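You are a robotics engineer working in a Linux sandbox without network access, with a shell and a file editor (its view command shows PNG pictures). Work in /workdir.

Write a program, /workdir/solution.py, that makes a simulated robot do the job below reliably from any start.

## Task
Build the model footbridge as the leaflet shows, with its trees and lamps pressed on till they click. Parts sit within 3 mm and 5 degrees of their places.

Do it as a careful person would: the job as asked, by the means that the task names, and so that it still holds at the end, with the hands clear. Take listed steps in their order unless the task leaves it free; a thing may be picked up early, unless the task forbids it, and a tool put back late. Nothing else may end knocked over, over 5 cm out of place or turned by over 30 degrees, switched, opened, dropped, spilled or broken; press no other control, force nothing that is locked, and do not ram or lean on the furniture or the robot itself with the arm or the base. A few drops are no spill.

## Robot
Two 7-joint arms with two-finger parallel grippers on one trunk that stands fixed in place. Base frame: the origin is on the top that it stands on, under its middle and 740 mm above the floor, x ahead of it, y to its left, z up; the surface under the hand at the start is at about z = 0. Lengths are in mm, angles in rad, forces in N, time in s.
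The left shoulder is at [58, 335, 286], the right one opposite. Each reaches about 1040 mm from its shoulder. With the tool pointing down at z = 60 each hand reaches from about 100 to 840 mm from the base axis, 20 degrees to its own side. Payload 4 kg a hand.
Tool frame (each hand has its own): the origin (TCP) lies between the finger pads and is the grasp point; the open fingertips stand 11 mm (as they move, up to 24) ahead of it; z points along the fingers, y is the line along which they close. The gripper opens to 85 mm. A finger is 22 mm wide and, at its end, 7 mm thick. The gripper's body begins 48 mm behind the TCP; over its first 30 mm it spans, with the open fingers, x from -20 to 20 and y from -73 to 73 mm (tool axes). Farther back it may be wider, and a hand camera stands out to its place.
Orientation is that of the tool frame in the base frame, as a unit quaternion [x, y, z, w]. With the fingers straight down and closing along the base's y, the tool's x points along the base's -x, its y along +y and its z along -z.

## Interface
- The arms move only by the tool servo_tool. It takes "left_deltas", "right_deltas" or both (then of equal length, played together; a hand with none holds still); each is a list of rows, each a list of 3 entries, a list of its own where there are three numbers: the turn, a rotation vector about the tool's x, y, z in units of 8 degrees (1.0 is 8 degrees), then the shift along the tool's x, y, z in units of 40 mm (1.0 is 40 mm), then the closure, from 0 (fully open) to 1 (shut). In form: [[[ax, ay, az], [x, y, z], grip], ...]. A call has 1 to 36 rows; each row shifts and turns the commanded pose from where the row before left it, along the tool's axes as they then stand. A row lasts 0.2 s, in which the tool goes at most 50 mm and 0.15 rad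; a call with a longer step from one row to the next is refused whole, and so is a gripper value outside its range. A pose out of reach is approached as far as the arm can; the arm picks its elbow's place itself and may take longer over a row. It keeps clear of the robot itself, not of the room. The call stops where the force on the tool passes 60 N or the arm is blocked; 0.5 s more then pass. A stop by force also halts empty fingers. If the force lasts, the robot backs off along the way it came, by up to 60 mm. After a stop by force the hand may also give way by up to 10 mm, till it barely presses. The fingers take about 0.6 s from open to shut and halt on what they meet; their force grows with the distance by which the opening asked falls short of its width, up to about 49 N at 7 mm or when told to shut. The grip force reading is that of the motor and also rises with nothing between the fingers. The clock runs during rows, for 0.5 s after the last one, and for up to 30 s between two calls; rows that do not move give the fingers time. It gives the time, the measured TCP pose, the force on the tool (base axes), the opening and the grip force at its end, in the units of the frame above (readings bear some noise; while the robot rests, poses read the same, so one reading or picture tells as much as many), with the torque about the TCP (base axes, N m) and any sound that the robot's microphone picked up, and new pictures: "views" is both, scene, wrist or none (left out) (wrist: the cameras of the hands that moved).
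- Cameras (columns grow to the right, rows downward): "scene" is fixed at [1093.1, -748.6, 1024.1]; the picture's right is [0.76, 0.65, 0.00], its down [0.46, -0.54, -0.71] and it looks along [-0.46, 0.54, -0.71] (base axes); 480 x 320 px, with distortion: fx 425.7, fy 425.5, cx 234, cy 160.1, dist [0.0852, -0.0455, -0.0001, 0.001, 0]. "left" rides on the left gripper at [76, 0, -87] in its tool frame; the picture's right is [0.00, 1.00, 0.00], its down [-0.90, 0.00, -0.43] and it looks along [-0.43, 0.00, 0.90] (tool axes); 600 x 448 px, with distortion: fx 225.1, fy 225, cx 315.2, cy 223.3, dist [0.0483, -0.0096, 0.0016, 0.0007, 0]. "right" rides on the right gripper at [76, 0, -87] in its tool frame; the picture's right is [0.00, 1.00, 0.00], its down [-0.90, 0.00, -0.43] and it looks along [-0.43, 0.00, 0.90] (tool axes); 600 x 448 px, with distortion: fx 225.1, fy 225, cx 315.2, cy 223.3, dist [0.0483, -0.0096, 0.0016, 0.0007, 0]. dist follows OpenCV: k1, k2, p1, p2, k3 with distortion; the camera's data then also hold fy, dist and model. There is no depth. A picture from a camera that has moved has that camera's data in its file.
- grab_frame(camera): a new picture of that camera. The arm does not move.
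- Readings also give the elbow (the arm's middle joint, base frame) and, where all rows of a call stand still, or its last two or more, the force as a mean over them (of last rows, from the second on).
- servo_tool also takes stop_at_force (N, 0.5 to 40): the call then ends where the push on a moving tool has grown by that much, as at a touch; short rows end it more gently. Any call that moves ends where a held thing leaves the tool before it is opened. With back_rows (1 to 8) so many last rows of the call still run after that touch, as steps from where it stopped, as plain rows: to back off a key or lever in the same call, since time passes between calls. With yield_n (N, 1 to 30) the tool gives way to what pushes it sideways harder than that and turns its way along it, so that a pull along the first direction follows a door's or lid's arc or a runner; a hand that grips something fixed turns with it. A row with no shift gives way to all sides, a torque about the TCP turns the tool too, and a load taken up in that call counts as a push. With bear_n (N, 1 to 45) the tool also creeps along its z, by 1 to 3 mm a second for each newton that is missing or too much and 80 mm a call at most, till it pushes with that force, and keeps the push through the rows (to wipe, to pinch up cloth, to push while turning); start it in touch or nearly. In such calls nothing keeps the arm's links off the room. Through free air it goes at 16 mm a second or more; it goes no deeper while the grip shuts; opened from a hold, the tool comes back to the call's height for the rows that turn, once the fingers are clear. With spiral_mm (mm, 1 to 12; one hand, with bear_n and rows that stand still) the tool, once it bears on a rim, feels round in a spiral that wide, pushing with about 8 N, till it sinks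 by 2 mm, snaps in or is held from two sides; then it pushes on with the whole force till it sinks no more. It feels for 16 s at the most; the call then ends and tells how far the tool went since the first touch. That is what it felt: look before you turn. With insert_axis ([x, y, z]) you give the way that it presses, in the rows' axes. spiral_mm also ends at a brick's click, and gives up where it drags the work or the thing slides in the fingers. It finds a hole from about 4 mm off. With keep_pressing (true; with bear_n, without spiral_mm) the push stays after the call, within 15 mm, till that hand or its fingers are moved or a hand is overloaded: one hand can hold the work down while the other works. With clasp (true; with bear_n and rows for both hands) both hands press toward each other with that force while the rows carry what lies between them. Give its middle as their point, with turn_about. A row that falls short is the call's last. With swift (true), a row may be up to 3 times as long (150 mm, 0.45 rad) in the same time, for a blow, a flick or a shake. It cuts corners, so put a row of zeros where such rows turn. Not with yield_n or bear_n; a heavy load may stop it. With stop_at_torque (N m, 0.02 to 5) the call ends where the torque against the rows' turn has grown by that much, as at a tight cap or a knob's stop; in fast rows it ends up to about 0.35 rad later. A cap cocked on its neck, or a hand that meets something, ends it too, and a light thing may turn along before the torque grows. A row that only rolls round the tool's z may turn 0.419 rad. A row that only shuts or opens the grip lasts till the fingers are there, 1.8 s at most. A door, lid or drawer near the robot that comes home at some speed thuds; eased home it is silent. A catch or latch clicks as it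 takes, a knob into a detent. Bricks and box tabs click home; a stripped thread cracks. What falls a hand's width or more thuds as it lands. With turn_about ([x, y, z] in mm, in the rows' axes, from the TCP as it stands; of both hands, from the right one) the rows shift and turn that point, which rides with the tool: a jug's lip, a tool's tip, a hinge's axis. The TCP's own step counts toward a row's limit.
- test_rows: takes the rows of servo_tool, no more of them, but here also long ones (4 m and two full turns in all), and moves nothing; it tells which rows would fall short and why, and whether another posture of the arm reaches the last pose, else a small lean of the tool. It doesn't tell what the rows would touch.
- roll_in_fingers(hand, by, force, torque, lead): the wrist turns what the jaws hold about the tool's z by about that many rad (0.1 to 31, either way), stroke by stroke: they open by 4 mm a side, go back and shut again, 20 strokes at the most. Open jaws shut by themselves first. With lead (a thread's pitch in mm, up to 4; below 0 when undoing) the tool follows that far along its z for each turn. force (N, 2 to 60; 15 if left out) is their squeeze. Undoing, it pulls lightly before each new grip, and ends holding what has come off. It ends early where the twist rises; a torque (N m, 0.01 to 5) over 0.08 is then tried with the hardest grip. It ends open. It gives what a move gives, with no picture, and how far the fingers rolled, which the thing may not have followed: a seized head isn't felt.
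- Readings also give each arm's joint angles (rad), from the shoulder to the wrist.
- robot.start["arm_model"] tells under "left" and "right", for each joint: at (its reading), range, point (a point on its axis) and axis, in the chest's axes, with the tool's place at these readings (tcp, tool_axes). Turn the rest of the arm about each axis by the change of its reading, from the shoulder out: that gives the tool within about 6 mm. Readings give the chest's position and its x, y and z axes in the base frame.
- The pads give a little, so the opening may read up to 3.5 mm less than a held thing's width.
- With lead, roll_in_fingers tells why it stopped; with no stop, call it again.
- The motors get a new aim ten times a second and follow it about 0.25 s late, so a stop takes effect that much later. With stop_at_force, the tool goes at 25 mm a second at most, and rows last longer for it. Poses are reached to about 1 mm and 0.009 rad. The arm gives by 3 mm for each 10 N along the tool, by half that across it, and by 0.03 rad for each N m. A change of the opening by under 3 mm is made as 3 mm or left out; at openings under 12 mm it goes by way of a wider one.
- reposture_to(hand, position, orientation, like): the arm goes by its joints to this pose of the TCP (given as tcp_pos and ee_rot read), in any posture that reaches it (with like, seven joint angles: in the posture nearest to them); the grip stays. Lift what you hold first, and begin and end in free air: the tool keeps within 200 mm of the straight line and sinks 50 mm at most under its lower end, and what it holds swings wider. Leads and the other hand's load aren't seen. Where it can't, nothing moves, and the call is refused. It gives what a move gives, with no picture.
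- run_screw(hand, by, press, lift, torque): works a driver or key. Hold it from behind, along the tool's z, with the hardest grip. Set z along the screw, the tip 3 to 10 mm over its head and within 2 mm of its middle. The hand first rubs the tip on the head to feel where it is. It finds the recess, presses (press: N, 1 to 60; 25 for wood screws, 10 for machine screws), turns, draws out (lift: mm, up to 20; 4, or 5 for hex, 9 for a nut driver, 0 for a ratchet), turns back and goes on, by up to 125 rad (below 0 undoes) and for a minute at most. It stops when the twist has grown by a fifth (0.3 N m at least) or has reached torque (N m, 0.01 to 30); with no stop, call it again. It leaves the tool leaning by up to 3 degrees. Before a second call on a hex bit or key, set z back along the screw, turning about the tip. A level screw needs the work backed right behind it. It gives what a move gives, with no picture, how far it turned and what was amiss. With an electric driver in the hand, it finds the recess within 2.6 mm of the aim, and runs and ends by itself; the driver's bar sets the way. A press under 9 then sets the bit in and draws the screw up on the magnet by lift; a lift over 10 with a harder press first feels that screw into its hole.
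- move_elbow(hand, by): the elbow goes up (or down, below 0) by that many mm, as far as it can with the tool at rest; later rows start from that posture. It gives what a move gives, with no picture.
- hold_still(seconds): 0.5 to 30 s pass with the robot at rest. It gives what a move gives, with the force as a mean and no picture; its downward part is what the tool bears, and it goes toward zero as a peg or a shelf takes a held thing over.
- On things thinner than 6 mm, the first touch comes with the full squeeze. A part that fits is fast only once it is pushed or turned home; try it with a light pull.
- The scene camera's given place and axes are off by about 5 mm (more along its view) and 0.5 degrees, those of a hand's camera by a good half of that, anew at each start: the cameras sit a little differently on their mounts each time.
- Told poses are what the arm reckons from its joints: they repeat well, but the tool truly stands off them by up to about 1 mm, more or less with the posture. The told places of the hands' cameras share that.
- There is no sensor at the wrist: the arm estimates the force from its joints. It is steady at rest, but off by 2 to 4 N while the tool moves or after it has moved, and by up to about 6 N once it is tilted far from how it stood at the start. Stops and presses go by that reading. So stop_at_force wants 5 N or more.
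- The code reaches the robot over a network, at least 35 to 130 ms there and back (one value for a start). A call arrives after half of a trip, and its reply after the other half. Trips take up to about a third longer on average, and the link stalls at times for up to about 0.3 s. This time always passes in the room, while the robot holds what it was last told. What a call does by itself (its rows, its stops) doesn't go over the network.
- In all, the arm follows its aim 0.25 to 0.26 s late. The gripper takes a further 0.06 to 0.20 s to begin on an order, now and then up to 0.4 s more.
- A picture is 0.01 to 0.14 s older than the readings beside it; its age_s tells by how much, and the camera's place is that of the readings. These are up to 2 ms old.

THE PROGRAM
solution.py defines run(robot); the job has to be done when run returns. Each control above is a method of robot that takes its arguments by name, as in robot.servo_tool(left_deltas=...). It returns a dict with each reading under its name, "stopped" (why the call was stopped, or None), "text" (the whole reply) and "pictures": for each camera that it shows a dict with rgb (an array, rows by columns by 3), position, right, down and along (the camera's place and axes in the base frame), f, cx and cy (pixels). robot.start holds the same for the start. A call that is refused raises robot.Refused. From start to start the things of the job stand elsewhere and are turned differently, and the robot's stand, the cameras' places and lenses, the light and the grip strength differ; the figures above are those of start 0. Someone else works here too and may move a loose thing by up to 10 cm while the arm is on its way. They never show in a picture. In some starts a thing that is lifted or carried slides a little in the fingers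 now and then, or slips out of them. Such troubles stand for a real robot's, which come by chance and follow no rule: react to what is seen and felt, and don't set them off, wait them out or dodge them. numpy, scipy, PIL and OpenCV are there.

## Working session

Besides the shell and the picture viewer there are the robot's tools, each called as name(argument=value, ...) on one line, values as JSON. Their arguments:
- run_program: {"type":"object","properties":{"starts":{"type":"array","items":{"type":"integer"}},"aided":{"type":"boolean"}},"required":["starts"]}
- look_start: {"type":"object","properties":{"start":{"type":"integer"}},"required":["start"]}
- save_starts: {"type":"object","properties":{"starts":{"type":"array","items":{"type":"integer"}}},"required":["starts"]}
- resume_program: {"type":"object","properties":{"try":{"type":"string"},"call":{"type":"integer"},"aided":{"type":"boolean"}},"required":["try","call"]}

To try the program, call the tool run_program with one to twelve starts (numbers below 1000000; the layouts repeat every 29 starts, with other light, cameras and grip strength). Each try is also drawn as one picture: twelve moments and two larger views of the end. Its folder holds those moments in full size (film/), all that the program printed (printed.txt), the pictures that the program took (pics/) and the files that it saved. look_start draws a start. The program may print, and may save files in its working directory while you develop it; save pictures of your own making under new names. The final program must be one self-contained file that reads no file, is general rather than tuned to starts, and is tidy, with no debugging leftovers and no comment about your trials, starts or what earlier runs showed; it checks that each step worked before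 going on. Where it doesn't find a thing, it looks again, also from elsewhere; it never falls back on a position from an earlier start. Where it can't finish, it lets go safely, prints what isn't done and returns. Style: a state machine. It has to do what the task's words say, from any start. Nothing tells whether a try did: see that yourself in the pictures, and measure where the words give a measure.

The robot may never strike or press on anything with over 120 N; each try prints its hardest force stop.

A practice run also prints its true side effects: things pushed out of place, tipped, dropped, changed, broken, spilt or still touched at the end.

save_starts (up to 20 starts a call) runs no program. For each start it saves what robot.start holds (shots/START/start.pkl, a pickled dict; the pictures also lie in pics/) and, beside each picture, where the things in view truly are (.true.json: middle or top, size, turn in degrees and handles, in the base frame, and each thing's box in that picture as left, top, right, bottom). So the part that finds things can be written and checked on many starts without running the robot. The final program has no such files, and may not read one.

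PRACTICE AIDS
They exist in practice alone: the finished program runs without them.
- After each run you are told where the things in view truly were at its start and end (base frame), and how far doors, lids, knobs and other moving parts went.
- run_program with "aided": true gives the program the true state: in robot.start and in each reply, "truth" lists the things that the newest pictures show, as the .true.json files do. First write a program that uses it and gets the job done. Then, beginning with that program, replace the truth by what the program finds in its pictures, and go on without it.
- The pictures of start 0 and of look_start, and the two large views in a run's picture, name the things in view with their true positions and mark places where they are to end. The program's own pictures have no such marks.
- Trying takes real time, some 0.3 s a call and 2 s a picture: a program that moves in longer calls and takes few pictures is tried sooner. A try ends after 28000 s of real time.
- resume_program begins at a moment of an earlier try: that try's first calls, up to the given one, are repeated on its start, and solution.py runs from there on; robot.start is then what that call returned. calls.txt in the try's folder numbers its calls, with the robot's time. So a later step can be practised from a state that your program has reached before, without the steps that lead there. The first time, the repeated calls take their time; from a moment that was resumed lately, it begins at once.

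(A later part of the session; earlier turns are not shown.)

```bash
cd /workdir && ls && wc -l src/*.py dev/*.py && cat dev/build.sh && cat src/a_geom.py
```

```text
dev
pics
runs
shots
solution.py
src
start0
summ.py
summ2.py
  270 src/a_geom.py
  216 src/b_kit.py
  320 src/c_view.py
  230 src/d_find.py
  119 src/e_arm.py
   17 dev/ba.py
   27 dev/c1.py
   15 dev/c2.py
   19 dev/c3.py
   14 dev/c4.py
   17 dev/c5.py
   24 dev/e1.py
   52 dev/e2.py
   33 dev/e3.py
   40 dev/lib0.py
   47 dev/m1.py
   13 dev/m2.py
   15 dev/m3.py
   58 dev/m4.py
   30 dev/m5.py
   41 dev/meas.py
   17 dev/mont.py
   41 dev/s1.py
   23 dev/s2.py
   17 dev/s3.py
 1715 total
#!/bin/bash
# build.sh [extra dev files]: concatenates the sources into solution.py
cd /workdir; cat src/*.py "$@" > solution.py; python3 -c "import ast;ast.parse(open('/workdir/solution.py').read())" && wc -l solution.py
import itertools
from functools import cached_property, lru_cache

import cv2
import numpy as np
from scipy.spatial import ConvexHull, cKDTree
from scipy.spatial.transform import Rotation

X, Y, Z = np.eye(3)


# ---------------------------------------------------------------- rigid motions (4 x 4, mm)

def frame(rotation=None, place=(0, 0, 0)):
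    pose = np.eye(4)
    if rotation is not None:
        pose[:3, :3] = rotation
    pose[:3, 3] = place
    return pose


def shift(*place):
    return frame(None, place if len(place) == 3 else place[0])


def turn(axis, degrees):
    return frame(Rotation.from_rotvec(np.radians(degrees) * np.asarray(axis, float)).as_matrix())


def twist(vector):
    """The motion made of a rotation vector and a shift."""
    return frame(cv2.Rodrigues(np.array(vector[:3], float))[0], vector[3:])


def rotvec(rotation):
    return Rotation.from_matrix(rotation[:3, :3]).as_rotvec()


def inverse(pose):
    return frame(pose[:3, :3].T, -pose[:3, :3].T @ pose[:3, 3])


def carry(pose, points):
    return np.asarray(points, float) @ pose[:3, :3].T + pose[:3, 3]


def unit(vector):
    vector = np.asarray(vector, float)
    return vector / np.maximum(np.linalg.norm(vector, axis=-1, keepdims=True), 1e-9)


def angle_between(a, b):
    return float(np.degrees(np.arccos(np.clip(unit(a) @ unit(b), -1, 1))))


def heading(vector):
    return float(np.degrees(np.arctan2(vector[1], vector[0])))


def apart(a, b):
    """Distance (mm) and angle (degrees) between two poses."""
    cosine = (np.sum(a[:3, :3] * b[:3, :3]) - 1) / 2
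    return float(np.linalg.norm(a[:3, 3] - b[:3, 3])), float(np.degrees(np.arccos(np.clip(cosine, -1, 1))))


def aligning(a, b):
    """The smallest turn that takes direction a to direction b."""
    axis = np.cross(unit(a), unit(b))
    if np.linalg.norm(axis) < 1e-6:
        axis = np.cross(a, X if abs(unit(a)[0]) < 0.9 else Y)
    return turn(unit(axis), angle_between(a, b))


def turned_in_place(pose, rotation):
    return frame(rotation[:3, :3] @ pose[:3, :3], pose[:3, 3])


# ---------------------------------------------------------------- shapes

class Piece:
    """A convex body of one paint."""

    def __init__(self, corners, paint=None):
        corners = np.asarray(corners, float)
        hull = ConvexHull(corners)
        planes = np.unique(np.round(hull.equations, 5), axis=0)
        self.corners = corners[hull.vertices]
        self.normals, self.offsets = planes[:, :3], planes[:, 3]
        self.facets = np.hstack([corners[hull.simplices].reshape(-1, 9), hull.equations[:, :3]])
        self.middle = (corners.min(0) + corners.max(0)) / 2
        self.radius = np.linalg.norm(corners - self.middle, axis=1).max()
        self.paint = paint

    def distance(self, points):
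        """Distance to the farthest face plane: below zero inside."""
        return (points @ self.normals.T + self.offsets).max(1)

    def hides(self, points, eye, grown):
        """Whether the piece, grown by a margin, lies between each point and the eye."""
        start = points @ self.normals.T + self.offsets - grown
        rate = self.normals @ eye + self.offsets - grown - start
        rate[np.abs(rate) < 1e-9] = 1e-9
        crossing = -start / rate
        enter = np.where(rate < 0, crossing, 0).max(1)
        leave = np.where(rate > 0, crossing, 1).min(1)
        return enter < leave


class Shape:
    """A union of convex pieces, with samples of the edges and faces that show in a picture."""

    def __init__(self, paint=None, step=2.0):
        self.paint, self.step = paint, step
        self.pieces, self.creases, self.lines, self.rings = [], [], [], []

    def painted(self, paint):
        """Sets the paint of the pieces that are added from here on."""
        self.paint = paint
        return self

    def samples(self, a, b):
        count = max(1, int(round(np.linalg.norm(b - a) / self.step)))
        points = a + np.outer((np.arange(count) + 0.5) / count, b - a)
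        return np.hstack([points, np.tile(unit(b - a), (count, 1))])

    def solid(self, corners):
        self.pieces.append(Piece(corners, self.paint))
        return self

    def prism(self, outline, y0, y1, edges=True):
        """A convex outline in x and z, drawn out along y."""
        near = np.array([[x, y0, z] for x, z in outline], float)
        far = near + (y1 - y0) * Y
        for i in range(len(near) if edges else 0):
            self.creases += [self.samples(near[i - 1], near[i]), self.samples(far[i - 1], far[i]),
                             self.samples(near[i], far[i])]
        return self.solid(np.vstack([near, far]))

    def box(self, x0, x1, y0, y1, z0, z1, edges=True):
        return self.prism([(x0, z0), (x1, z0), (x1, z1), (x0, z1)], y0, y1, edges)

    def bar(self, a, b, breadth, thickness):
        """A strut between two points in x and z."""
        a, b = np.array(a, float), np.array(b, float)
        side = unit([a[1] - b[1], b[0] - a[0]]) * breadth / 2
        return self.prism([a - side, b - side, b + side, a + side], -thickness / 2, thickness / 2)

    def lathe(self, profile, x=0.0, y=0.0, rims=(), sides=12):
        """A convex body of revolution about an upright axis; the profile lists (radius, z)."""
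        for (r0, z0), (r1, z1) in zip(profile, profile[1:]):
            count = max(1, int(round(np.hypot(r1 - r0, z1 - z0) / min(self.step, 1.5))))
            outward, upward = unit([z1 - z0, r0 - r1])
            for t in (np.arange(count) + 0.5) / count:
                self.rings.append([x, y, z0 + t * (z1 - z0), r0 + t * (r1 - r0), outward, upward])
        for i in rims:
            self.circle(x, y, profile[i][1], profile[i][0])
        angles = np.arange(sides) * 2 * np.pi / sides
        return self.solid([[x + r * np.cos(a), y + r * np.sin(a), z] for r, z in profile for a in angles])

    def peg(self, x, y, z, radius, height):
        return self.lathe([(radius, z), (radius, z + height - 2), (radius - 1, z + height)], x, y, (2,), 6)

    def circle(self, x, y, z, radius):
        count = max(12, int(2 * np.pi * radius / min(self.step, 1.2)))
        angles = np.arange(count) * 2 * np.pi / count
        cos, sin, zero = np.cos(angles), np.sin(angles), np.zeros(count)
        self.lines.append(np.stack([x + radius * cos, y + radius * sin, z + zero, -sin, cos, zero], 1))
        return self

    def line(self, corners):
        corners = np.array(corners, float)
        self.lines += [self.samples(a, b) for a, b in zip(corners, corners[1:])]
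        return self

    def rectangle(self, x0, x1, y0, y1, z):
        return self.line([(x0, y0, z), (x1, y0, z), (x1, y1, z), (x0, y1, z), (x0, y0, z)])

    def finish(self):
        """Drops the seams between pieces and gathers the samples."""
        self.corners = np.vstack([piece.corners for piece in self.pieces])
        self.normals = np.vstack([piece.normals for piece in self.pieces])
        self.offsets = np.concatenate([piece.offsets for piece in self.pieces])
        self.first_corners = np.cumsum([0] + [len(piece.corners) for piece in self.pieces[:-1]])
        self.first_planes = np.cumsum([0] + [len(piece.offsets) for piece in self.pieces[:-1]])
        self.middle = (self.corners.min(0) + self.corners.max(0)) / 2
        self.radius = np.linalg.norm(self.corners - self.middle, axis=1).max()
        edges = list(self.lines)
        if self.creases:
            creases = np.vstack(self.creases)
            points, along = creases[:, :3], creases[:, 3:]
            first = unit(np.cross(along, [0.31, 0.57, 0.76]))
            second = np.cross(along, first)
            filled = sum(self.distance(points + 0.1 * (np.cos(a) * first + np.sin(a) * second)) < 0
                         for a in np.arange(16) * np.pi / 8 + 0.05)
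            edges.append(creases[(filled < 7) | ((filled > 9) & (filled < 14))])
        edges = np.vstack(edges) if edges else np.zeros((0, 6))
        self.edges = edges[self.distance(edges[:, :3]) > -0.1]
        self.rings = np.array(self.rings).reshape(-1, 6)
        return self

    @cached_property
    def skin(self):
        """Evenly spread points of the painted surface, with their normals and paints."""
        painted = [piece for piece in self.pieces if piece.paint]
        facets = np.vstack([piece.facets for piece in painted])
        paints = np.concatenate([[piece.paint] * len(piece.facets) for piece in painted])
        a, b, c, normals = np.split(facets, 4, 1)
        areas = np.linalg.norm(np.cross(b - a, c - a), axis=1)
        random = np.random.default_rng(0)
        chosen = random.choice(len(areas), 8000, p=areas / areas.sum())
        low, high = np.sort(random.random((2, len(chosen), 1)), 0)
        points = a[chosen] * low + b[chosen] * (high - low) + c[chosen] * (1 - high)
        outside = self.distance(points + 0.2 * normals[chosen]) > 0.1
        points, chosen = points[outside], chosen[outside]
        marks = np.hstack([points, 0.15 * self.radius * normals[chosen]])
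        kept, nearest = [], np.full(len(points), np.inf)
        for _ in range(160):
            kept.append(nearest.argmax())
            nearest = np.minimum(nearest, np.linalg.norm(marks - marks[kept[-1]], axis=1))
        cells = cKDTree(marks[kept]).query(marks)[1]
        middles = [np.mean(marks[cells == i], 0) for i in range(len(kept))]
        kept = cKDTree(marks).query(middles)[1]
        shares = np.bincount(cells) / len(cells)
        return points[kept], normals[chosen[kept]] * shares[:, None], paints[chosen[kept]]

    def distance(self, points):
        return np.maximum.reduceat(points @ self.normals.T + self.offsets, self.first_planes, 1).min(1)

    def parted_from(self, other, pose):
        """For each pair of pieces, how far a face of this shape parts them; pose is the other's in this frame."""
        heights = self.normals @ carry(pose, other.corners).T + self.offsets[:, None]
        return np.maximum.reduceat(np.minimum.reduceat(heights, other.first_corners, 1), self.first_planes, 0)

    def hides(self, points, eye, grown):
        hidden = np.zeros(len(points), bool)
        rays = unit(points - eye)
        for piece in self.pieces:
            to_piece = piece.middle - eye
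            near = ~hidden & (to_piece @ to_piece - (rays @ to_piece) ** 2 < (piece.radius + 2 * abs(grown)) ** 2)
            if near.any():
                hidden[near] = piece.hides(points[near], eye, grown)
        return hidden

    def outline(self, eye):
        """Points and directions of the edges and round flanks that are seen from the eye."""
        found = [self.edges]
        if len(self.rings):
            x, y, z, radius, outward, upward = self.rings.T
            cosine = (radius * outward - upward * (eye[2] - z)) / (outward * np.hypot(eye[0] - x, eye[1] - y) + 1e-9)
            for sign in (-1, 1):
                angle = np.arctan2(eye[1] - y, eye[0] - x) + sign * np.arccos(np.clip(cosine, -1, 1))
                cos, sin = np.cos(angle), np.sin(angle)
                points = np.stack([x + radius * cos, y + radius * sin, z], 1)
                normals = np.stack([outward * cos, outward * sin, upward], 1)
                found.append(np.hstack([points, unit(np.cross(normals, points - eye))])[np.abs(cosine) < 0.98])
        found = np.vstack(found)
        found = found[~self.hides(found[:, :3], eye, -0.06)]
        return found[:, :3], found[:, 3:]


def gap(shape, pose, others, most=30.0):
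    """A lower bound on the distance from a placed shape to other placed shapes, up to a limit."""
    middle, back = carry(pose, shape.middle), inverse(pose)
    for other, other_pose in others:
        if np.linalg.norm(carry(other_pose, other.middle) - middle) < shape.radius + other.radius + most:
            between = back @ other_pose
            parted = shape.parted_from(other, between)
            if parted.min() < most:
                most = min(most, np.maximum(parted, other.parted_from(shape, inverse(between)).T).min())
    return most
```

```bash
cd /workdir && cat src/b_kit.py
```

```text
# ---------------------------------------------------------------- the hand

def fingertip(width):
    """How far the fingertips stand ahead of the TCP at an opening."""
    return -33 + np.sqrt(57.5 ** 2 - (width / 2 - 5.7) ** 2)


@lru_cache(maxsize=None)
def gripper_shape(width, whole=False):
    """The fingers and the palm in the tool frame; whole adds the camera and the wrist."""
    shape = Shape()
    half, tip = width / 2, fingertip(width)
    knuckle = 68 - 0.11 * (85 - width), -87 + 0.39 * (85 - width)
    links = [(11, [(half, tip), (half + 7.5, tip), (half + 7.5, tip - 38), (half, tip - 38)]),
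             (8, [(half + 7, tip - 3), (half + 13, tip - 20), (half + 15, tip - 48), (half + 2, tip - 48)]),
             (19.5, [(half + 2, tip - 39), (half + 13, tip - 39), (half + 15, tip - 46), (half + 1, tip - 46),
                     (6, -78), (20, -84)]),
             (14, [(half + 8, tip - 42), (half + 31, tip - 46), (half + 33, tip - 54), (half + 8, tip - 54)]),
             (14, [(half + 19, tip - 48), (half + 32, tip - 48), knuckle, (knuckle[0], knuckle[1] - 8), (25, -90)])]
    for (reach, outline), sign in itertools.product(links, (-1, 1)):
        shape.solid([[x, sign * y, z] for x in (-reach, reach) for y, z in outline])
    shape.lathe([(38, -92), (38, -78), (30, -58)])
    if whole:
        shape.lathe([(50, -360), (50, -140), (42, -92)]).box(40, 102, -24, 24, -128, -72, edges=False)
    return shape.finish()


# ---------------------------------------------------------------- the kit

TABLE_TOP, BOARD_TOP, GROUND = 0.0, 12.0, 28.0
SLOT_DEPTH, TRUSS_PEG = 9.0, 67.5


def table_shape():
    return Shape().box(-1500, 1500, -1500, 1500, -50, 0, edges=False).finish()


def robot_shape():
    """The robot's post and the pedestals of its arms."""
    shape = Shape().lathe([(45, 0), (45, 600)], sides=8)
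    for side in (-1, 1):
        shape.lathe([(55, 0), (55, 340)], 60, 330 * side, sides=8)
    return shape.finish()


def board_shape():
    shape = Shape(None, 6.0).box(-400, 400, -160, 160, -12, 0, edges=False).rectangle(-400, 400, -160, 160, 0)
    for x in (-365, -310):
        shape.box(x - 9, x + 9, -45, 85, 0, 9, edges=False)
    for x in (175, 230, 290, 360):
        shape.lathe([(4, 0), (4, 10)], x, -100, sides=6)
    return shape.finish()


def board_look():
    """The board is known by its rim against the table."""
    shape = Shape()
    for side, (paint, reach, z) in itertools.product((-1, 1), (("board", -30, 0), ("table", 30, -12))):
        shape.painted(paint).box(-400, 400, side * 160, side * (160 + reach), z - 0.1, z, edges=False)
        shape.box(side * 400, side * (400 + 2 * reach), -160, 160, z - 0.1, z, edges=False)
    return shape.finish()


def leaflet_shape():
    """The leaflet on its stand; its origin is the middle of its lower edge, and it faces along x."""
    shape = Shape(None, 6.0).prism([(-195, 0), (3, 0), (-193, 268)], -210, 210, edges=False)
    return shape.line([(-193, -210, 268), (3, -210, 0), (3, 210, 0), (-193, 210, 268)]).finish()


def leaflet_look():
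    """The leaflet is known by its lower part against the table."""
    shape, low = Shape("grey"), [(3, 0), (2.9, 0), (-41, 60)]
    shape.prism(low, -210, 210, edges=False).painted("table").box(3, 28, -210, 210, 0, 0.1, edges=False)
    return shape.prism(low, -270, -210, edges=False).prism(low, 210, 270, edges=False).finish()


def baseboard_shape():
    """The baseboard with its pegs and its print; its top is at z = 0."""
    shape = Shape(None, 3.0).box(-200, 200, -70, 70, -14, 0, edges=False).rectangle(-200, 200, -70, 70, 0)
    shape.painted("water").box(-54, 54, -70, 70, -1, 0, edges=False)
    across = np.linspace(-66, 66, 45)
    for end, period, phase in ((-1, 20, 0.64), (1, 20.5, 4.92)):
        for bank in (55.9, 69):
            shape.line([(end * bank + 7.2 * np.sin(y / period + phase), y, 0) for y in across])
        shape.line([(end * x, y, 0) for x, y in ((200, -20), (120, -20), (120, 20), (200, 20))]).painted("grass")
        for x0, x1, y0, y1 in ((70, 120, -70, 70), (120, 200, -70, -20), (120, 200, 20, 70)):
            shape.box(end * x0, end * x1, y0, y1, -1, 0, edges=False)
        shape.painted(None)
        for x, y, radius, height in ((105, -17, 3, 10), (105, 17, 3, 10), (137, 0, 3, 8), (165, 0, 3, 8),
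                                     (160, 53, 4, 10), (170, -53, 3, 10)):
            shape.peg(end * x, y, 0, radius, height)
    return shape.finish()


def pier_shape():
    shape = Shape("grey", 1.5).box(-15, 15, -29, 29, 31.5, 36).box(-14, 14, -28, 28, 11, 31.5)
    shape.box(-15, 15, -29, 29, 0, 11).circle(0, 17, 0, 3.6).circle(0, -17, 0, 3.6)
    return shape.painted(None).peg(0, 0, 36, 3, 12).finish()


def deck_shape():
    shape = Shape("wood").box(-125, 125, -29, 29, 0, 15)
    for side in (-1, 1):
        shape.circle(105 * side, 0, 15, 3.6).circle(105 * side, 0, 0, 3.6)
        shape.rectangle(-119.4, 119.4, 18.2 * side, 26.4 * side, 15)
    return shape.finish()


def stair_shape():
    shape = Shape("wood", 1.5)
    for i in range(6):
        shape.box(10 * i - 30, 30, -17, 17, 8.5 * i, 8.5 * i + 8.5)
    return shape.circle(20, 0, 0, 3.5).circle(-8, 0, 0, 3.5).finish()


def truss_shape():
    shape = Shape("red").box(-118, 118, -3, 3, 0, 16).box(-83, 83, -3, 3, 66, 76)
    for x in (-76, -38, 0, 38, 76):
        shape.bar((x, 16), (x, 66), 4, 6)
    for end in (-1, 1):
        shape.bar((112 * end, 14), (79 * end, 70), 6, 6)
        shape.bar((76 * end, 68), (38 * end, 14), 3, 5).bar((38 * end, 68), (0, 14), 3, 5)
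    shape.painted(None)
    for x in (-TRUSS_PEG, 0, TRUSS_PEG):
        shape.peg(x, 0, 76, 2, 9)
    return shape.finish()


def beam_shape():
    shape = Shape("grey", 1.0).box(-7, 7, -29, 29, 0, 9)
    for y, z in itertools.product((-22.3, 22.3), (0, 9)):
        shape.circle(0, y, z, 2.6)
    return shape.finish()


def tree_shape():
    shape = Shape("clay", 1.0).lathe([(11, 0), (11, 11), (4.1, 16)], rims=(0, 1)).lathe([(4, 16), (4, 27.5)], sides=6)
    crown = [(5, 27.3), (12.3, 33), (14.7, 41), (15.2, 51), (15.1, 62), (13, 72), (9.4, 81), (3, 90)]
    return shape.painted("leaf").lathe(crown).finish()


def lamp_shape():
    shape = Shape("black", 1.0).lathe([(9, 0), (9, 15.8), (3, 22)], rims=(0, 1))
    shape.lathe([(2.6, 22), (2.6, 64.3)], sides=6).lathe([(8, 78), (2, 84)], rims=(0,))
    return shape.painted("glass").lathe([(5, 64.3), (7.4, 78)]).finish()


class Kind:
    """A sort of thing: its shape, how it may lie, and where it may be pinched.

    rests lists the directions in its own frame that may point up, the proper one first. A pinch is a point, the
    line of closing, the width there, and a cost; one with a cost of REGRIP or more only serves to stand it up.
    """

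    def __init__(self, name, shape, rests=(Z,), symmetry=2, pinches=(), look=None):
        self.name, self.shape, self.pinches, self.look = name, shape, pinches, look or shape
        self.rests = [aligning(np.array(up, float), Z) for up in rests]
        self.is_round = symmetry > 2
        self.twins = [turn(Z, 360 * i / symmetry) for i in range(symmetry)]

    def mismatch(self, a, b):
        """Distance and angle between two poses that show the same as soon as they differ by a symmetry."""
        distance = np.linalg.norm(carry(a, self.shape.middle) - carry(b, self.shape.middle))
        if self.is_round:
            return distance, angle_between(a[:3, 2], b[:3, 2])
        return distance, min(apart(a @ twin, b)[1] for twin in self.twins)

    def lowest(self, pose):
        return carry(pose, self.shape.corners)[:, 2].min()


REGRIP = 50
TABLE = table_shape()
ROBOT = robot_shape()
BOARD = Kind("project board", board_shape(), look=board_look())
LEAFLET = Kind("leaflet", leaflet_shape(), symmetry=1, look=leaflet_look())
BASEBOARD = Kind("baseboard", baseboard_shape())
PIER = Kind("pier", pier_shape(), (Z, X, Y), 2, [((0, 0, 24), X, 30, 0), ((0, 0, 24), Y, 58, 12)])
DECK = Kind("deck", deck_shape(), (Z, Y, -Z), 2, [((0, 0, 8.5), Y, 58, 0)])
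STAIR = Kind("stair", stair_shape(), (Z, Y, -Y, -X, (0.65, 0, -0.76)), 1,
             [((14, 0, 24), Y, 34, 0), ((19, 0, 28), Y, 34, 6), ((6, 0, 18), Y, 34, 10)]
             + [((5 * i, y, 8.5 * i + z), X, 60 - 10 * i, REGRIP + 2 * z) for i in (2, 3, 4) for y in (-4, 4)
                for z in (10, 13)])
TRUSS = Kind("truss", truss_shape(), (Z, Y), 2, [((0, 0, 66), Y, 6, 0)])
BEAM = Kind("cross beam", beam_shape(), (Z, X), 2, [((0, 0, 5), Y, 58, 0), ((0, 0, 5), X, 14, 6)])
TREE = Kind("tree", tree_shape(), (Z, X, (1, 0, 0.09)), 12, [((0, 0, 55), Y, 30, 0)])
LAMP = Kind("lamp", lamp_shape(), (Z, X), 12, [((0, 0, 76), Y, 16, 0), ((0, 0, 14), Y, 18, REGRIP)])


class Place:
    """Where a part belongs, in the baseboard's frame, and how deep it sinks onto its pegs or into its slot.

    holds lists two points at which other parts carry it, each with the place of that part.
    """

    def __init__(self, kind, pose, depth, holds=()):
        self.kind, self.pose, self.depth, self.holds = kind, pose, depth, holds
        self.part = None
        self.needs_click = kind in (TREE, LAMP)


def leaflet_steps():
    """The places of each step of the leaflet, in its order."""
    ends = (1, -1)
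    piers = [Place(PIER, shift(105 * end, 0, 0), 10) for end in ends]
    deck = Place(DECK, shift(0, 0, 36), 12, [(pier, carry(pier.pose, (0, 0, 46))) for pier in piers])
    stairs = [Place(STAIR, shift(157 * end, 0, 0) @ turn(Z, 90 + 90 * end), 8) for end in ends]
    trusses = [Place(TRUSS, shift(0, 22.3 * side, 51 - SLOT_DEPTH), SLOT_DEPTH,
                     [(deck, (100 * end, 22.3 * side, 51)) for end in ends]) for side in ends]
    beams = [Place(BEAM, shift(x, 0, 127 - SLOT_DEPTH), 9,
                   [(truss, carry(truss.pose, (x, 0, 83))) for truss in trusses]) for x in (0, TRUSS_PEG, -TRUSS_PEG)]
    trees = [Place(TREE, shift(160 * end, 53, 0), 10) for end in ends]
    lamps = [Place(LAMP, shift(170 * end, -53, 0), 10) for end in ends]
    return [piers, [deck], stairs, trusses, beams, trees, lamps]
```

```bash
cd /workdir && cat src/c_view.py
```

```text
# ---------------------------------------------------------------- pictures

# Each paint, lit and shaded, as logarithms of red/green, blue/green and brightness against the lit project board,
# and the spread of its hue.
PAINTS = {
    "board": ((0.0, 0.0, 0.08), (0.01, -0.03, -0.8), 0.032),
    "table": ((-0.21, 0.22, 0.02), (-0.18, 0.18, -0.8), 0.03),
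    "water": ((-0.5, 0.46, -0.1), (-0.5, 0.44, -0.8), 0.06),
    "grass": ((-0.31, -0.24, -0.15), (-0.33, -0.26, -0.8), 0.055),
    "path": ((-0.07, 0.1, 0.1), (-0.05, 0.07, -0.3), 0.025),
    "leaf": ((-0.5, -0.39, -0.6), (-0.44, -0.36, -1.5), 0.075),
    "wood": ((0.13, -0.18, 0.0), (0.18, -0.25, -1.5), 0.055),
    "red": ((0.5, 0.12, -0.45), (0.63, 0.0, -1.4), 0.11),
    "clay": ((0.07, 0.09, -0.55), (0.11, 0.03, -1.5), 0.04),
    "grey": ((-0.12, 0.25, 0.35), (-0.03, 0.1, -1.05), 0.035),
    "black": ((-0.08, 0.21, -1.15), (-0.05, 0.17, -2.4), 0.06),
}


class Mount:
    """How a camera truly sits, compared with its told place, and the hue that the project board has in it."""

    def __init__(self):
        self.error = np.eye(4)
        self.board_hue = np.array([0.12, -0.3])


class View:
    """One picture with its camera; tool and width tell where the camera's own gripper is."""

    def __init__(self, picture, mount, tool=None, width=None):
        self.rgb = np.asarray(picture["rgb"])[:, :, :3]
        self.mount = mount
        axes = np.stack([picture["right"], picture["down"], picture["along"]], 1)
        left, _, right = np.linalg.svd(axes)
        self.told = frame(left @ right, picture["position"])
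        self.focal = np.array([picture["f"], picture.get("fy", picture["f"])], float)
        self.centre = np.array([picture["cx"], picture["cy"]], float)
        self.dist = np.array(picture.get("dist", np.zeros(5)), float)
        self.size = np.array(self.rgb.shape[1::-1])
        self.tool, self.width = tool, width
        smooth = cv2.GaussianBlur(self.rgb.astype(np.float32), (0, 0), 0.6)
        self.tone = smooth @ np.array([[0.35, 1.2, -0.5], [0.45, -1.2, -0.5], [0.2, 0, 1.0]], np.float32)
        self.matrix = np.array([[self.focal[0], 0, self.centre[0]], [0, self.focal[1], self.centre[1]], [0, 0, 1]])

    @property
    def camera(self):
        return self.told @ self.mount.error

    @property
    def eye(self):
        return self.camera[:3, 3]

    def project(self, points):
        """Pixels of points in the base frame, and whether each lies in the picture."""
        camera = self.camera
        local = (points - camera[:3, 3]) @ camera[:3, :3]
        flat = local[:, :2] / np.maximum(local[:, 2:], 1.0)
        far = np.sum(flat ** 2, 1)
        flat = flat / np.sqrt(np.maximum(far / 3.6, 1))[:, None]
        x, y = flat.T
        r2 = x * x + y * y
        k1, k2, p1, p2, k3 = self.dist
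        radial = 1 + r2 * (k1 + r2 * (k2 + r2 * k3))
        pixels = np.stack([x * radial + 2 * p1 * x * y + p2 * (r2 + 2 * x * x),
                           y * radial + p1 * (r2 + 2 * y * y) + 2 * p2 * x * y], 1) * self.focal + self.centre
        inside = (local[:, 2] > 10) & (far < 3.6) & np.all((pixels > 2) & (pixels < self.size - 3), 1)
        return pixels, inside

    def rays(self, pixels):
        return unit(np.hstack([(pixels - self.centre) / self.focal, np.ones((len(pixels), 1))]) @ self.camera[:3, :3].T)

    def on_level(self, pixels, height):
        """Where pixels of the undistorted picture meet a height."""
        rays = self.rays(pixels)
        return self.eye + rays * ((height - self.eye[2]) / np.minimum(rays[:, 2], -0.02))[:, None]

    def gradient(self, points):
        """Change of the pixel with the point, as an array of 2 x 3 matrices."""
        pixels = self.project(points)[0]
        return np.stack([(self.project(points + 0.05 * axis)[0] - pixels) / 0.05 for axis in (X, Y, Z)], 2)

    def sees(self, points, others=()):
        """Whether points show in the picture, hidden neither by the own gripper nor by other things."""
        seen = self.project(points)[1]
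        screens = [(shape, pose, 0.5) for shape, pose in others]
        if self.tool is not None:
            screens.append((gripper_shape(round(self.width)), self.tool, 1.0))
        for shape, pose, grown in screens:
            if seen.any():
                back = inverse(pose)
                seen[seen] = ~shape.hides(carry(back, points[seen]), carry(back, self.eye), grown)
        return seen

    def covered(self, placed, margin=1):
        """The pixels of the undistorted picture that placed shapes cover."""
        mask = np.zeros(self.size[::-1], np.uint8)
        for shape, pose in placed:
            to_pixels = np.eye(4)
            to_pixels[:3] = self.matrix @ (inverse(self.camera) @ pose)[:3]
            for piece in shape.pieces:
                local = carry(to_pixels, piece.corners)
                if local[:, 2].max() > 5:
                    pixels = local[:, :2] / np.maximum(local[:, 2:], 3)
                    cv2.fillConvexPoly(mask, cv2.convexHull(np.int32(np.round(4 * pixels))), 1, cv2.LINE_8, 2)
        return cv2.dilate(mask, np.ones((2 * margin + 1,) * 2, np.uint8)) > 0

    def outside(self, pose, x0, x1, y0, y1):
        """The pixels of the undistorted picture that miss a rectangle in the x-y plane of a pose."""
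        to_plane = np.linalg.inv(self.matrix @ (inverse(self.camera) @ pose)[:3, [0, 1, 3]])
        columns, rows = np.arange(self.size[0]), np.arange(self.size[1])[:, None]
        x, y, w = (a * columns + (b * rows + c) for a, b, c in to_plane)
        return (x < x0 * w) | (x > x1 * w) | (y < y0 * w) | (y > y1 * w)

    @cached_property
    def colours(self):
        """The undistorted picture as hue and brightness against the project board."""
        flat = cv2.undistort(cv2.GaussianBlur(self.rgb.astype(np.float32), (0, 0), 0.6), self.matrix, self.dist)
        logs = np.log(flat + 8)
        colours = np.stack([logs[..., 0] - logs[..., 1], logs[..., 2] - logs[..., 1], logs.mean(2)], 2)
        bright = colours[::3, ::3][colours[::3, ::3, 2] > 4.5]
        level = 5.27
        for reach in (0.1, 0.07, 0.05, 0.04):
            near = bright[np.linalg.norm(bright[:, :2] - self.mount.board_hue, axis=1) < reach]
            if len(near) > 500:
                self.mount.board_hue, level = near[:, :2].mean(0), np.percentile(near[:, 2], 70)
        return colours - np.float32([*self.mount.board_hue, level])

    @cached_property
    def evidence(self):
        """For each paint, how far each undistorted pixel speaks for it (up to 1) or against it (down to -1)."""
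        shares = {}
        for paint, (lit, shaded, spread) in PAINTS.items():
            scale = np.float32([1 / spread, 1 / spread, 1 / 0.15])
            offset, way = (self.colours - np.float32(lit)) * scale, np.float32(np.subtract(shaded, lit)) * scale
            offset -= np.clip(offset @ way / (way @ way), 0, 1)[..., None] * way
            shares[paint] = (1 + np.einsum("ijk,ijk->ij", offset, offset) / 8) ** -5
        total = sum(shares.values()) + 0.003
        blind = cv2.undistort(np.ones(total.shape, np.float32), self.matrix, self.dist) < 0.99
        blind[[0, -1]] = blind[:, [0, -1]] = True
        if self.tool is not None:
            blind |= self.covered([(gripper_shape(round(self.width)), self.tool)], 5)
        evidence = {}
        for paint, share in shares.items():
            bare = sum(shares[ground] for ground in ("board", "table", "water", "grass", "path") if ground != paint)
            evidence[paint] = np.where(blind, 0, (1.3 * share - 0.7 * bare) / total - 0.3).astype(np.float16)
        return evidence


def sample(image, pixels):
    """Bilinear lookup of an array of pixels whose last axis is column and row."""
    grid = np.asarray(pixels, np.float32).reshape(-1, 2)
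    count = len(grid)
    grid = np.vstack([grid, np.zeros((-count % 256 if count else 256, 2), np.float32)]).reshape(-1, 256, 2)
    values = cv2.remap(image, grid, None, cv2.INTER_LINEAR, borderMode=cv2.BORDER_REPLICATE)
    return values.reshape(-1, *image.shape[2:])[:count].reshape(np.shape(pixels)[:-1] + image.shape[2:])


def visible_edges(view, shape, pose, others=()):
    """The shape's edge samples that show in a view: points in its own frame, pixels and pixel normals."""
    points, along = shape.outline(carry(inverse(pose), view.eye))
    world = carry(pose, points)
    seen = view.sees(world, others)
    points, world, along = points[seen], world[seen], along[seen] @ pose[:3, :3].T
    pixels = view.project(world)[0]
    tangents = view.project(world + 0.1 * along)[0] - pixels
    lengthy = np.abs(np.sum(along * unit(world - view.eye), 1)) < 0.96
    normals = unit(tangents) @ np.array([[0.0, 1.0], [-1.0, 0.0]])
    return points[lengthy], pixels[lengthy], normals[lengthy]


def scan(image, pixels, normals, reach):
    """The picture along each normal, in half pixels, smoothed along the edge."""
    steps = np.arange(-2 * reach - 2, 2 * reach + 3) / 2
    line = pixels[:, None] + steps[None, :, None] * normals[:, None]
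    side = (normals @ np.array([[0.0, 1.0], [-1.0, 0.0]]))[:, None]
    return (sample(image, line - side) + sample(image, line) + sample(image, line + side)) / 3, steps


def best_peaks(strength, steps, reach):
    """Offset and height of the peak in each row that is both strong and near."""
    middle = strength[:, 1:-1]
    peak = (middle >= strength[:, :-2]) & (middle > strength[:, 2:])
    merit = np.sqrt(np.maximum(middle, 0)) * peak * np.exp(-0.5 * (steps[1:-1] / (0.8 * reach)) ** 2)
    row, best = np.arange(len(middle)), merit.argmax(1)
    before, at, after = strength[row, best], strength[row, best + 1], strength[row, best + 2]
    fine = 0.25 * (before - after) / np.minimum(before - 2 * at + after, -1e-9)
    return steps[best + 1] + np.clip(fine, -0.5, 0.5), at * (merit[row, best] > 0)


def match_edges(view, pixels, normals, reach):
    """Offsets along the normals to the picture's edges, and a weight for each."""
    tones, steps = scan(view.tone, pixels, normals, reach)
    strength = np.linalg.norm(tones[:, 2:] - tones[:, :-2], axis=2)
    offsets, height = best_peaks(strength, steps[1:-1], reach)
    contrast = height / (tones[:, :, 0].mean(1) + 40)
    return offsets, contrast ** 2 / (contrast ** 2 + 0.05 ** 2)


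class Prior:
    """What is known of a pose beforehand: spreads of turn (degrees) and shift (mm) in the given axes."""

    def __init__(self, pose, degrees, mm, axes=np.eye(3), about=(0, 0, 0)):
        self.pose, self.about = pose, np.array(about, float)
        self.scale = np.zeros((6, 6))
        self.scale[:3, :3] = axes[:3, :3].T / (np.radians(degrees) * np.ones(3))[:, None]
        self.scale[3:, 3:] = axes[:3, :3].T / (mm * np.ones(3))[:, None]

    def residual(self, pose):
        moved = carry(pose, self.about) - carry(self.pose, self.about)
        return self.scale @ np.concatenate([rotvec(pose[:3, :3] @ self.pose[:3, :3].T), moved])


def fit(views, shape, pose, prior, reaches=(4, 3, 2, 2), others=(), calibrate=False, match=None):
    """Moves a pose till the shape's edges lie on the pictures' edges; with calibrate, the mount moves too."""
    mount = views[0].mount
    mount_scale = np.diag([1 / 0.01] * 3 + [1 / 4.0] * 3)
    for reach in reaches:
        matches = []
        for view in views:
            points, pixels, normals = visible_edges(view, shape, pose, others)
            if len(points) > 3:
                offsets, weights = (match(view, pose, pixels, normals, reach) if match
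                                    else match_edges(view, pixels, normals, reach))
                pull = np.einsum("ni,nij->nj", normals, view.gradient(carry(pose, points)))
                matches.append((view, points, pixels + offsets[:, None] * normals, normals, weights, pull))
        if not matches:
            return pose
        for spread in (0.8 * reach, 0.5 * reach, 0.3 * reach, 0.25 * reach):
            pivot = carry(pose, prior.about)
            system, wanted = np.zeros((12, 12)), np.zeros(12)
            for view, points, targets, normals, weights, pull in matches:
                world = carry(pose, points)
                misses = np.sum((targets - view.project(world)[0]) * normals, 1)
                rows = np.hstack([np.cross(world - pivot, pull), pull, np.zeros((len(pull), 6))])
                if calibrate:
                    axes = view.camera[:3, :3]
                    rows[:, 6:] = -np.hstack([np.cross(world - view.eye, pull) @ axes, pull @ axes])
                weighted = rows * (weights / (1 + (misses / spread) ** 2) ** 2)[:, None]
                system += weighted.T @ rows
                wanted += weighted.T @ misses
            system[:6, :6] += prior.scale.T @ prior.scale
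            wanted[:6] -= prior.scale.T @ prior.residual(pose)
            system[6:, 6:] += mount_scale ** 2
            if calibrate:
                wanted[6:] -= mount_scale ** 2 @ np.concatenate([rotvec(mount.error), mount.error[:3, 3]])
            step = np.linalg.solve(system, wanted)
            pose = shift(pivot) @ twist(step[:6]) @ shift(-pivot) @ pose
            if calibrate:
                mount.error = mount.error @ twist(step[6:])
    return pose


def edge_support(views, shape, pose, others=()):
    """The share of the shape's visible edges that the pictures bear out, and how many millimetres of edge showed."""
    total = count = 0
    for view in views:
        points, pixels, normals = visible_edges(view, shape, pose, others)
        if len(points):
            offsets, weights = match_edges(view, pixels, normals, 2)
            total += np.sum(weights * np.exp(-0.5 * (offsets / 0.7) ** 2))
            count += len(points)
    return total / max(count, 1), count * shape.step


class Palette:
    """Scores poses of a shape by the colours that they cover, in pictures where other things are blanked out."""

    def __init__(self, views, shape, blanks=None):
        points, normals, paints = shape.skin
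        self.paints = list(dict.fromkeys(paints[np.isin(paints, list(PAINTS))]))
        kept = np.isin(paints, self.paints)
        self.points = np.float32(np.vstack([points[kept].T, np.ones(kept.sum())]))
        self.faces = np.float32(np.vstack([normals[kept].T, -np.sum(points * normals, 1)[kept]]))
        self.layers = np.array([self.paints.index(paint) for paint in paints[kept]])
        self.views, self.middle, self.by_rim = views, shape.middle, "table" in self.paints
        self.maps = [np.float32([view.evidence[paint] for paint in self.paints]) for view in views]
        for maps, blank in zip(self.maps, blanks or ()):
            maps[:, blank] = 0

    def lookup(self, index, local, layers):
        """The evidence at points in a camera's axes; their coordinates lie along the second last axis."""
        view, maps = self.views[index], self.maps[index]
        depth = np.maximum(local[..., 2, :], np.float32(1))
        columns, rows = (np.clip(local[..., i, :] / depth * np.float32(view.focal[i]) + np.float32(view.centre[i] + 0.5),
                                 0, view.size[i] - 1).astype(np.int32) for i in (0, 1))
        return maps.ravel().take((layers * view.size[1] + rows) * view.size[0] + columns)

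    def scores(self, poses):
        """The summed evidence of each pose; for a thing that is known by its rim, the mean."""
        total, shown = self.sums(poses)
        return total / (shown + 0.05 * len(self.views)) if self.by_rim else total

    def sums(self, poses):
        """For each pose, the evidence summed over the area that it shows, and that area where it isn't blank."""
        total, shown = np.zeros(len(poses)), np.zeros(len(poses))
        for index, view in enumerate(self.views):
            in_camera = np.float32(inverse(view.camera)[:3] @ poses)
            eyes = np.einsum("nji,nj->ni", poses[:, :3, :3], view.eye - poses[:, :3, 3])
            sight = np.hstack([eyes, np.ones((len(eyes), 1))]) / np.linalg.norm(eyes - self.middle, axis=1)[:, None]
            areas = np.maximum(np.float32(sight) @ self.faces, 0)
            values = self.lookup(index, (in_camera.reshape(-1, 4) @ self.points).reshape(len(poses), 3, -1), self.layers)
            total += np.sum(values * areas, 1)
            shown += np.sum((values != 0) * areas, 1)
        return total, shown

    def seeds(self, height, random):
        """Points up to a height that have the shape's main paint in most pictures."""
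        layer = np.bincount(self.layers).argmax()
        found = []
        for view, maps in zip(self.views, self.maps):
            pixels = np.argwhere(maps[layer] > 0.4)[:, ::-1]
            if len(pixels):
                found.append(view.on_level(random.choice(pixels, 4000), random.uniform(0, height, 4000)))
        points = np.vstack(found + [np.zeros((0, 3))])
        votes = sum(self.lookup(index, carry(inverse(view.camera), points).T, layer)
                    for index, view in enumerate(self.views))
        return points[votes > 0.4], votes[votes > 0.4]
```

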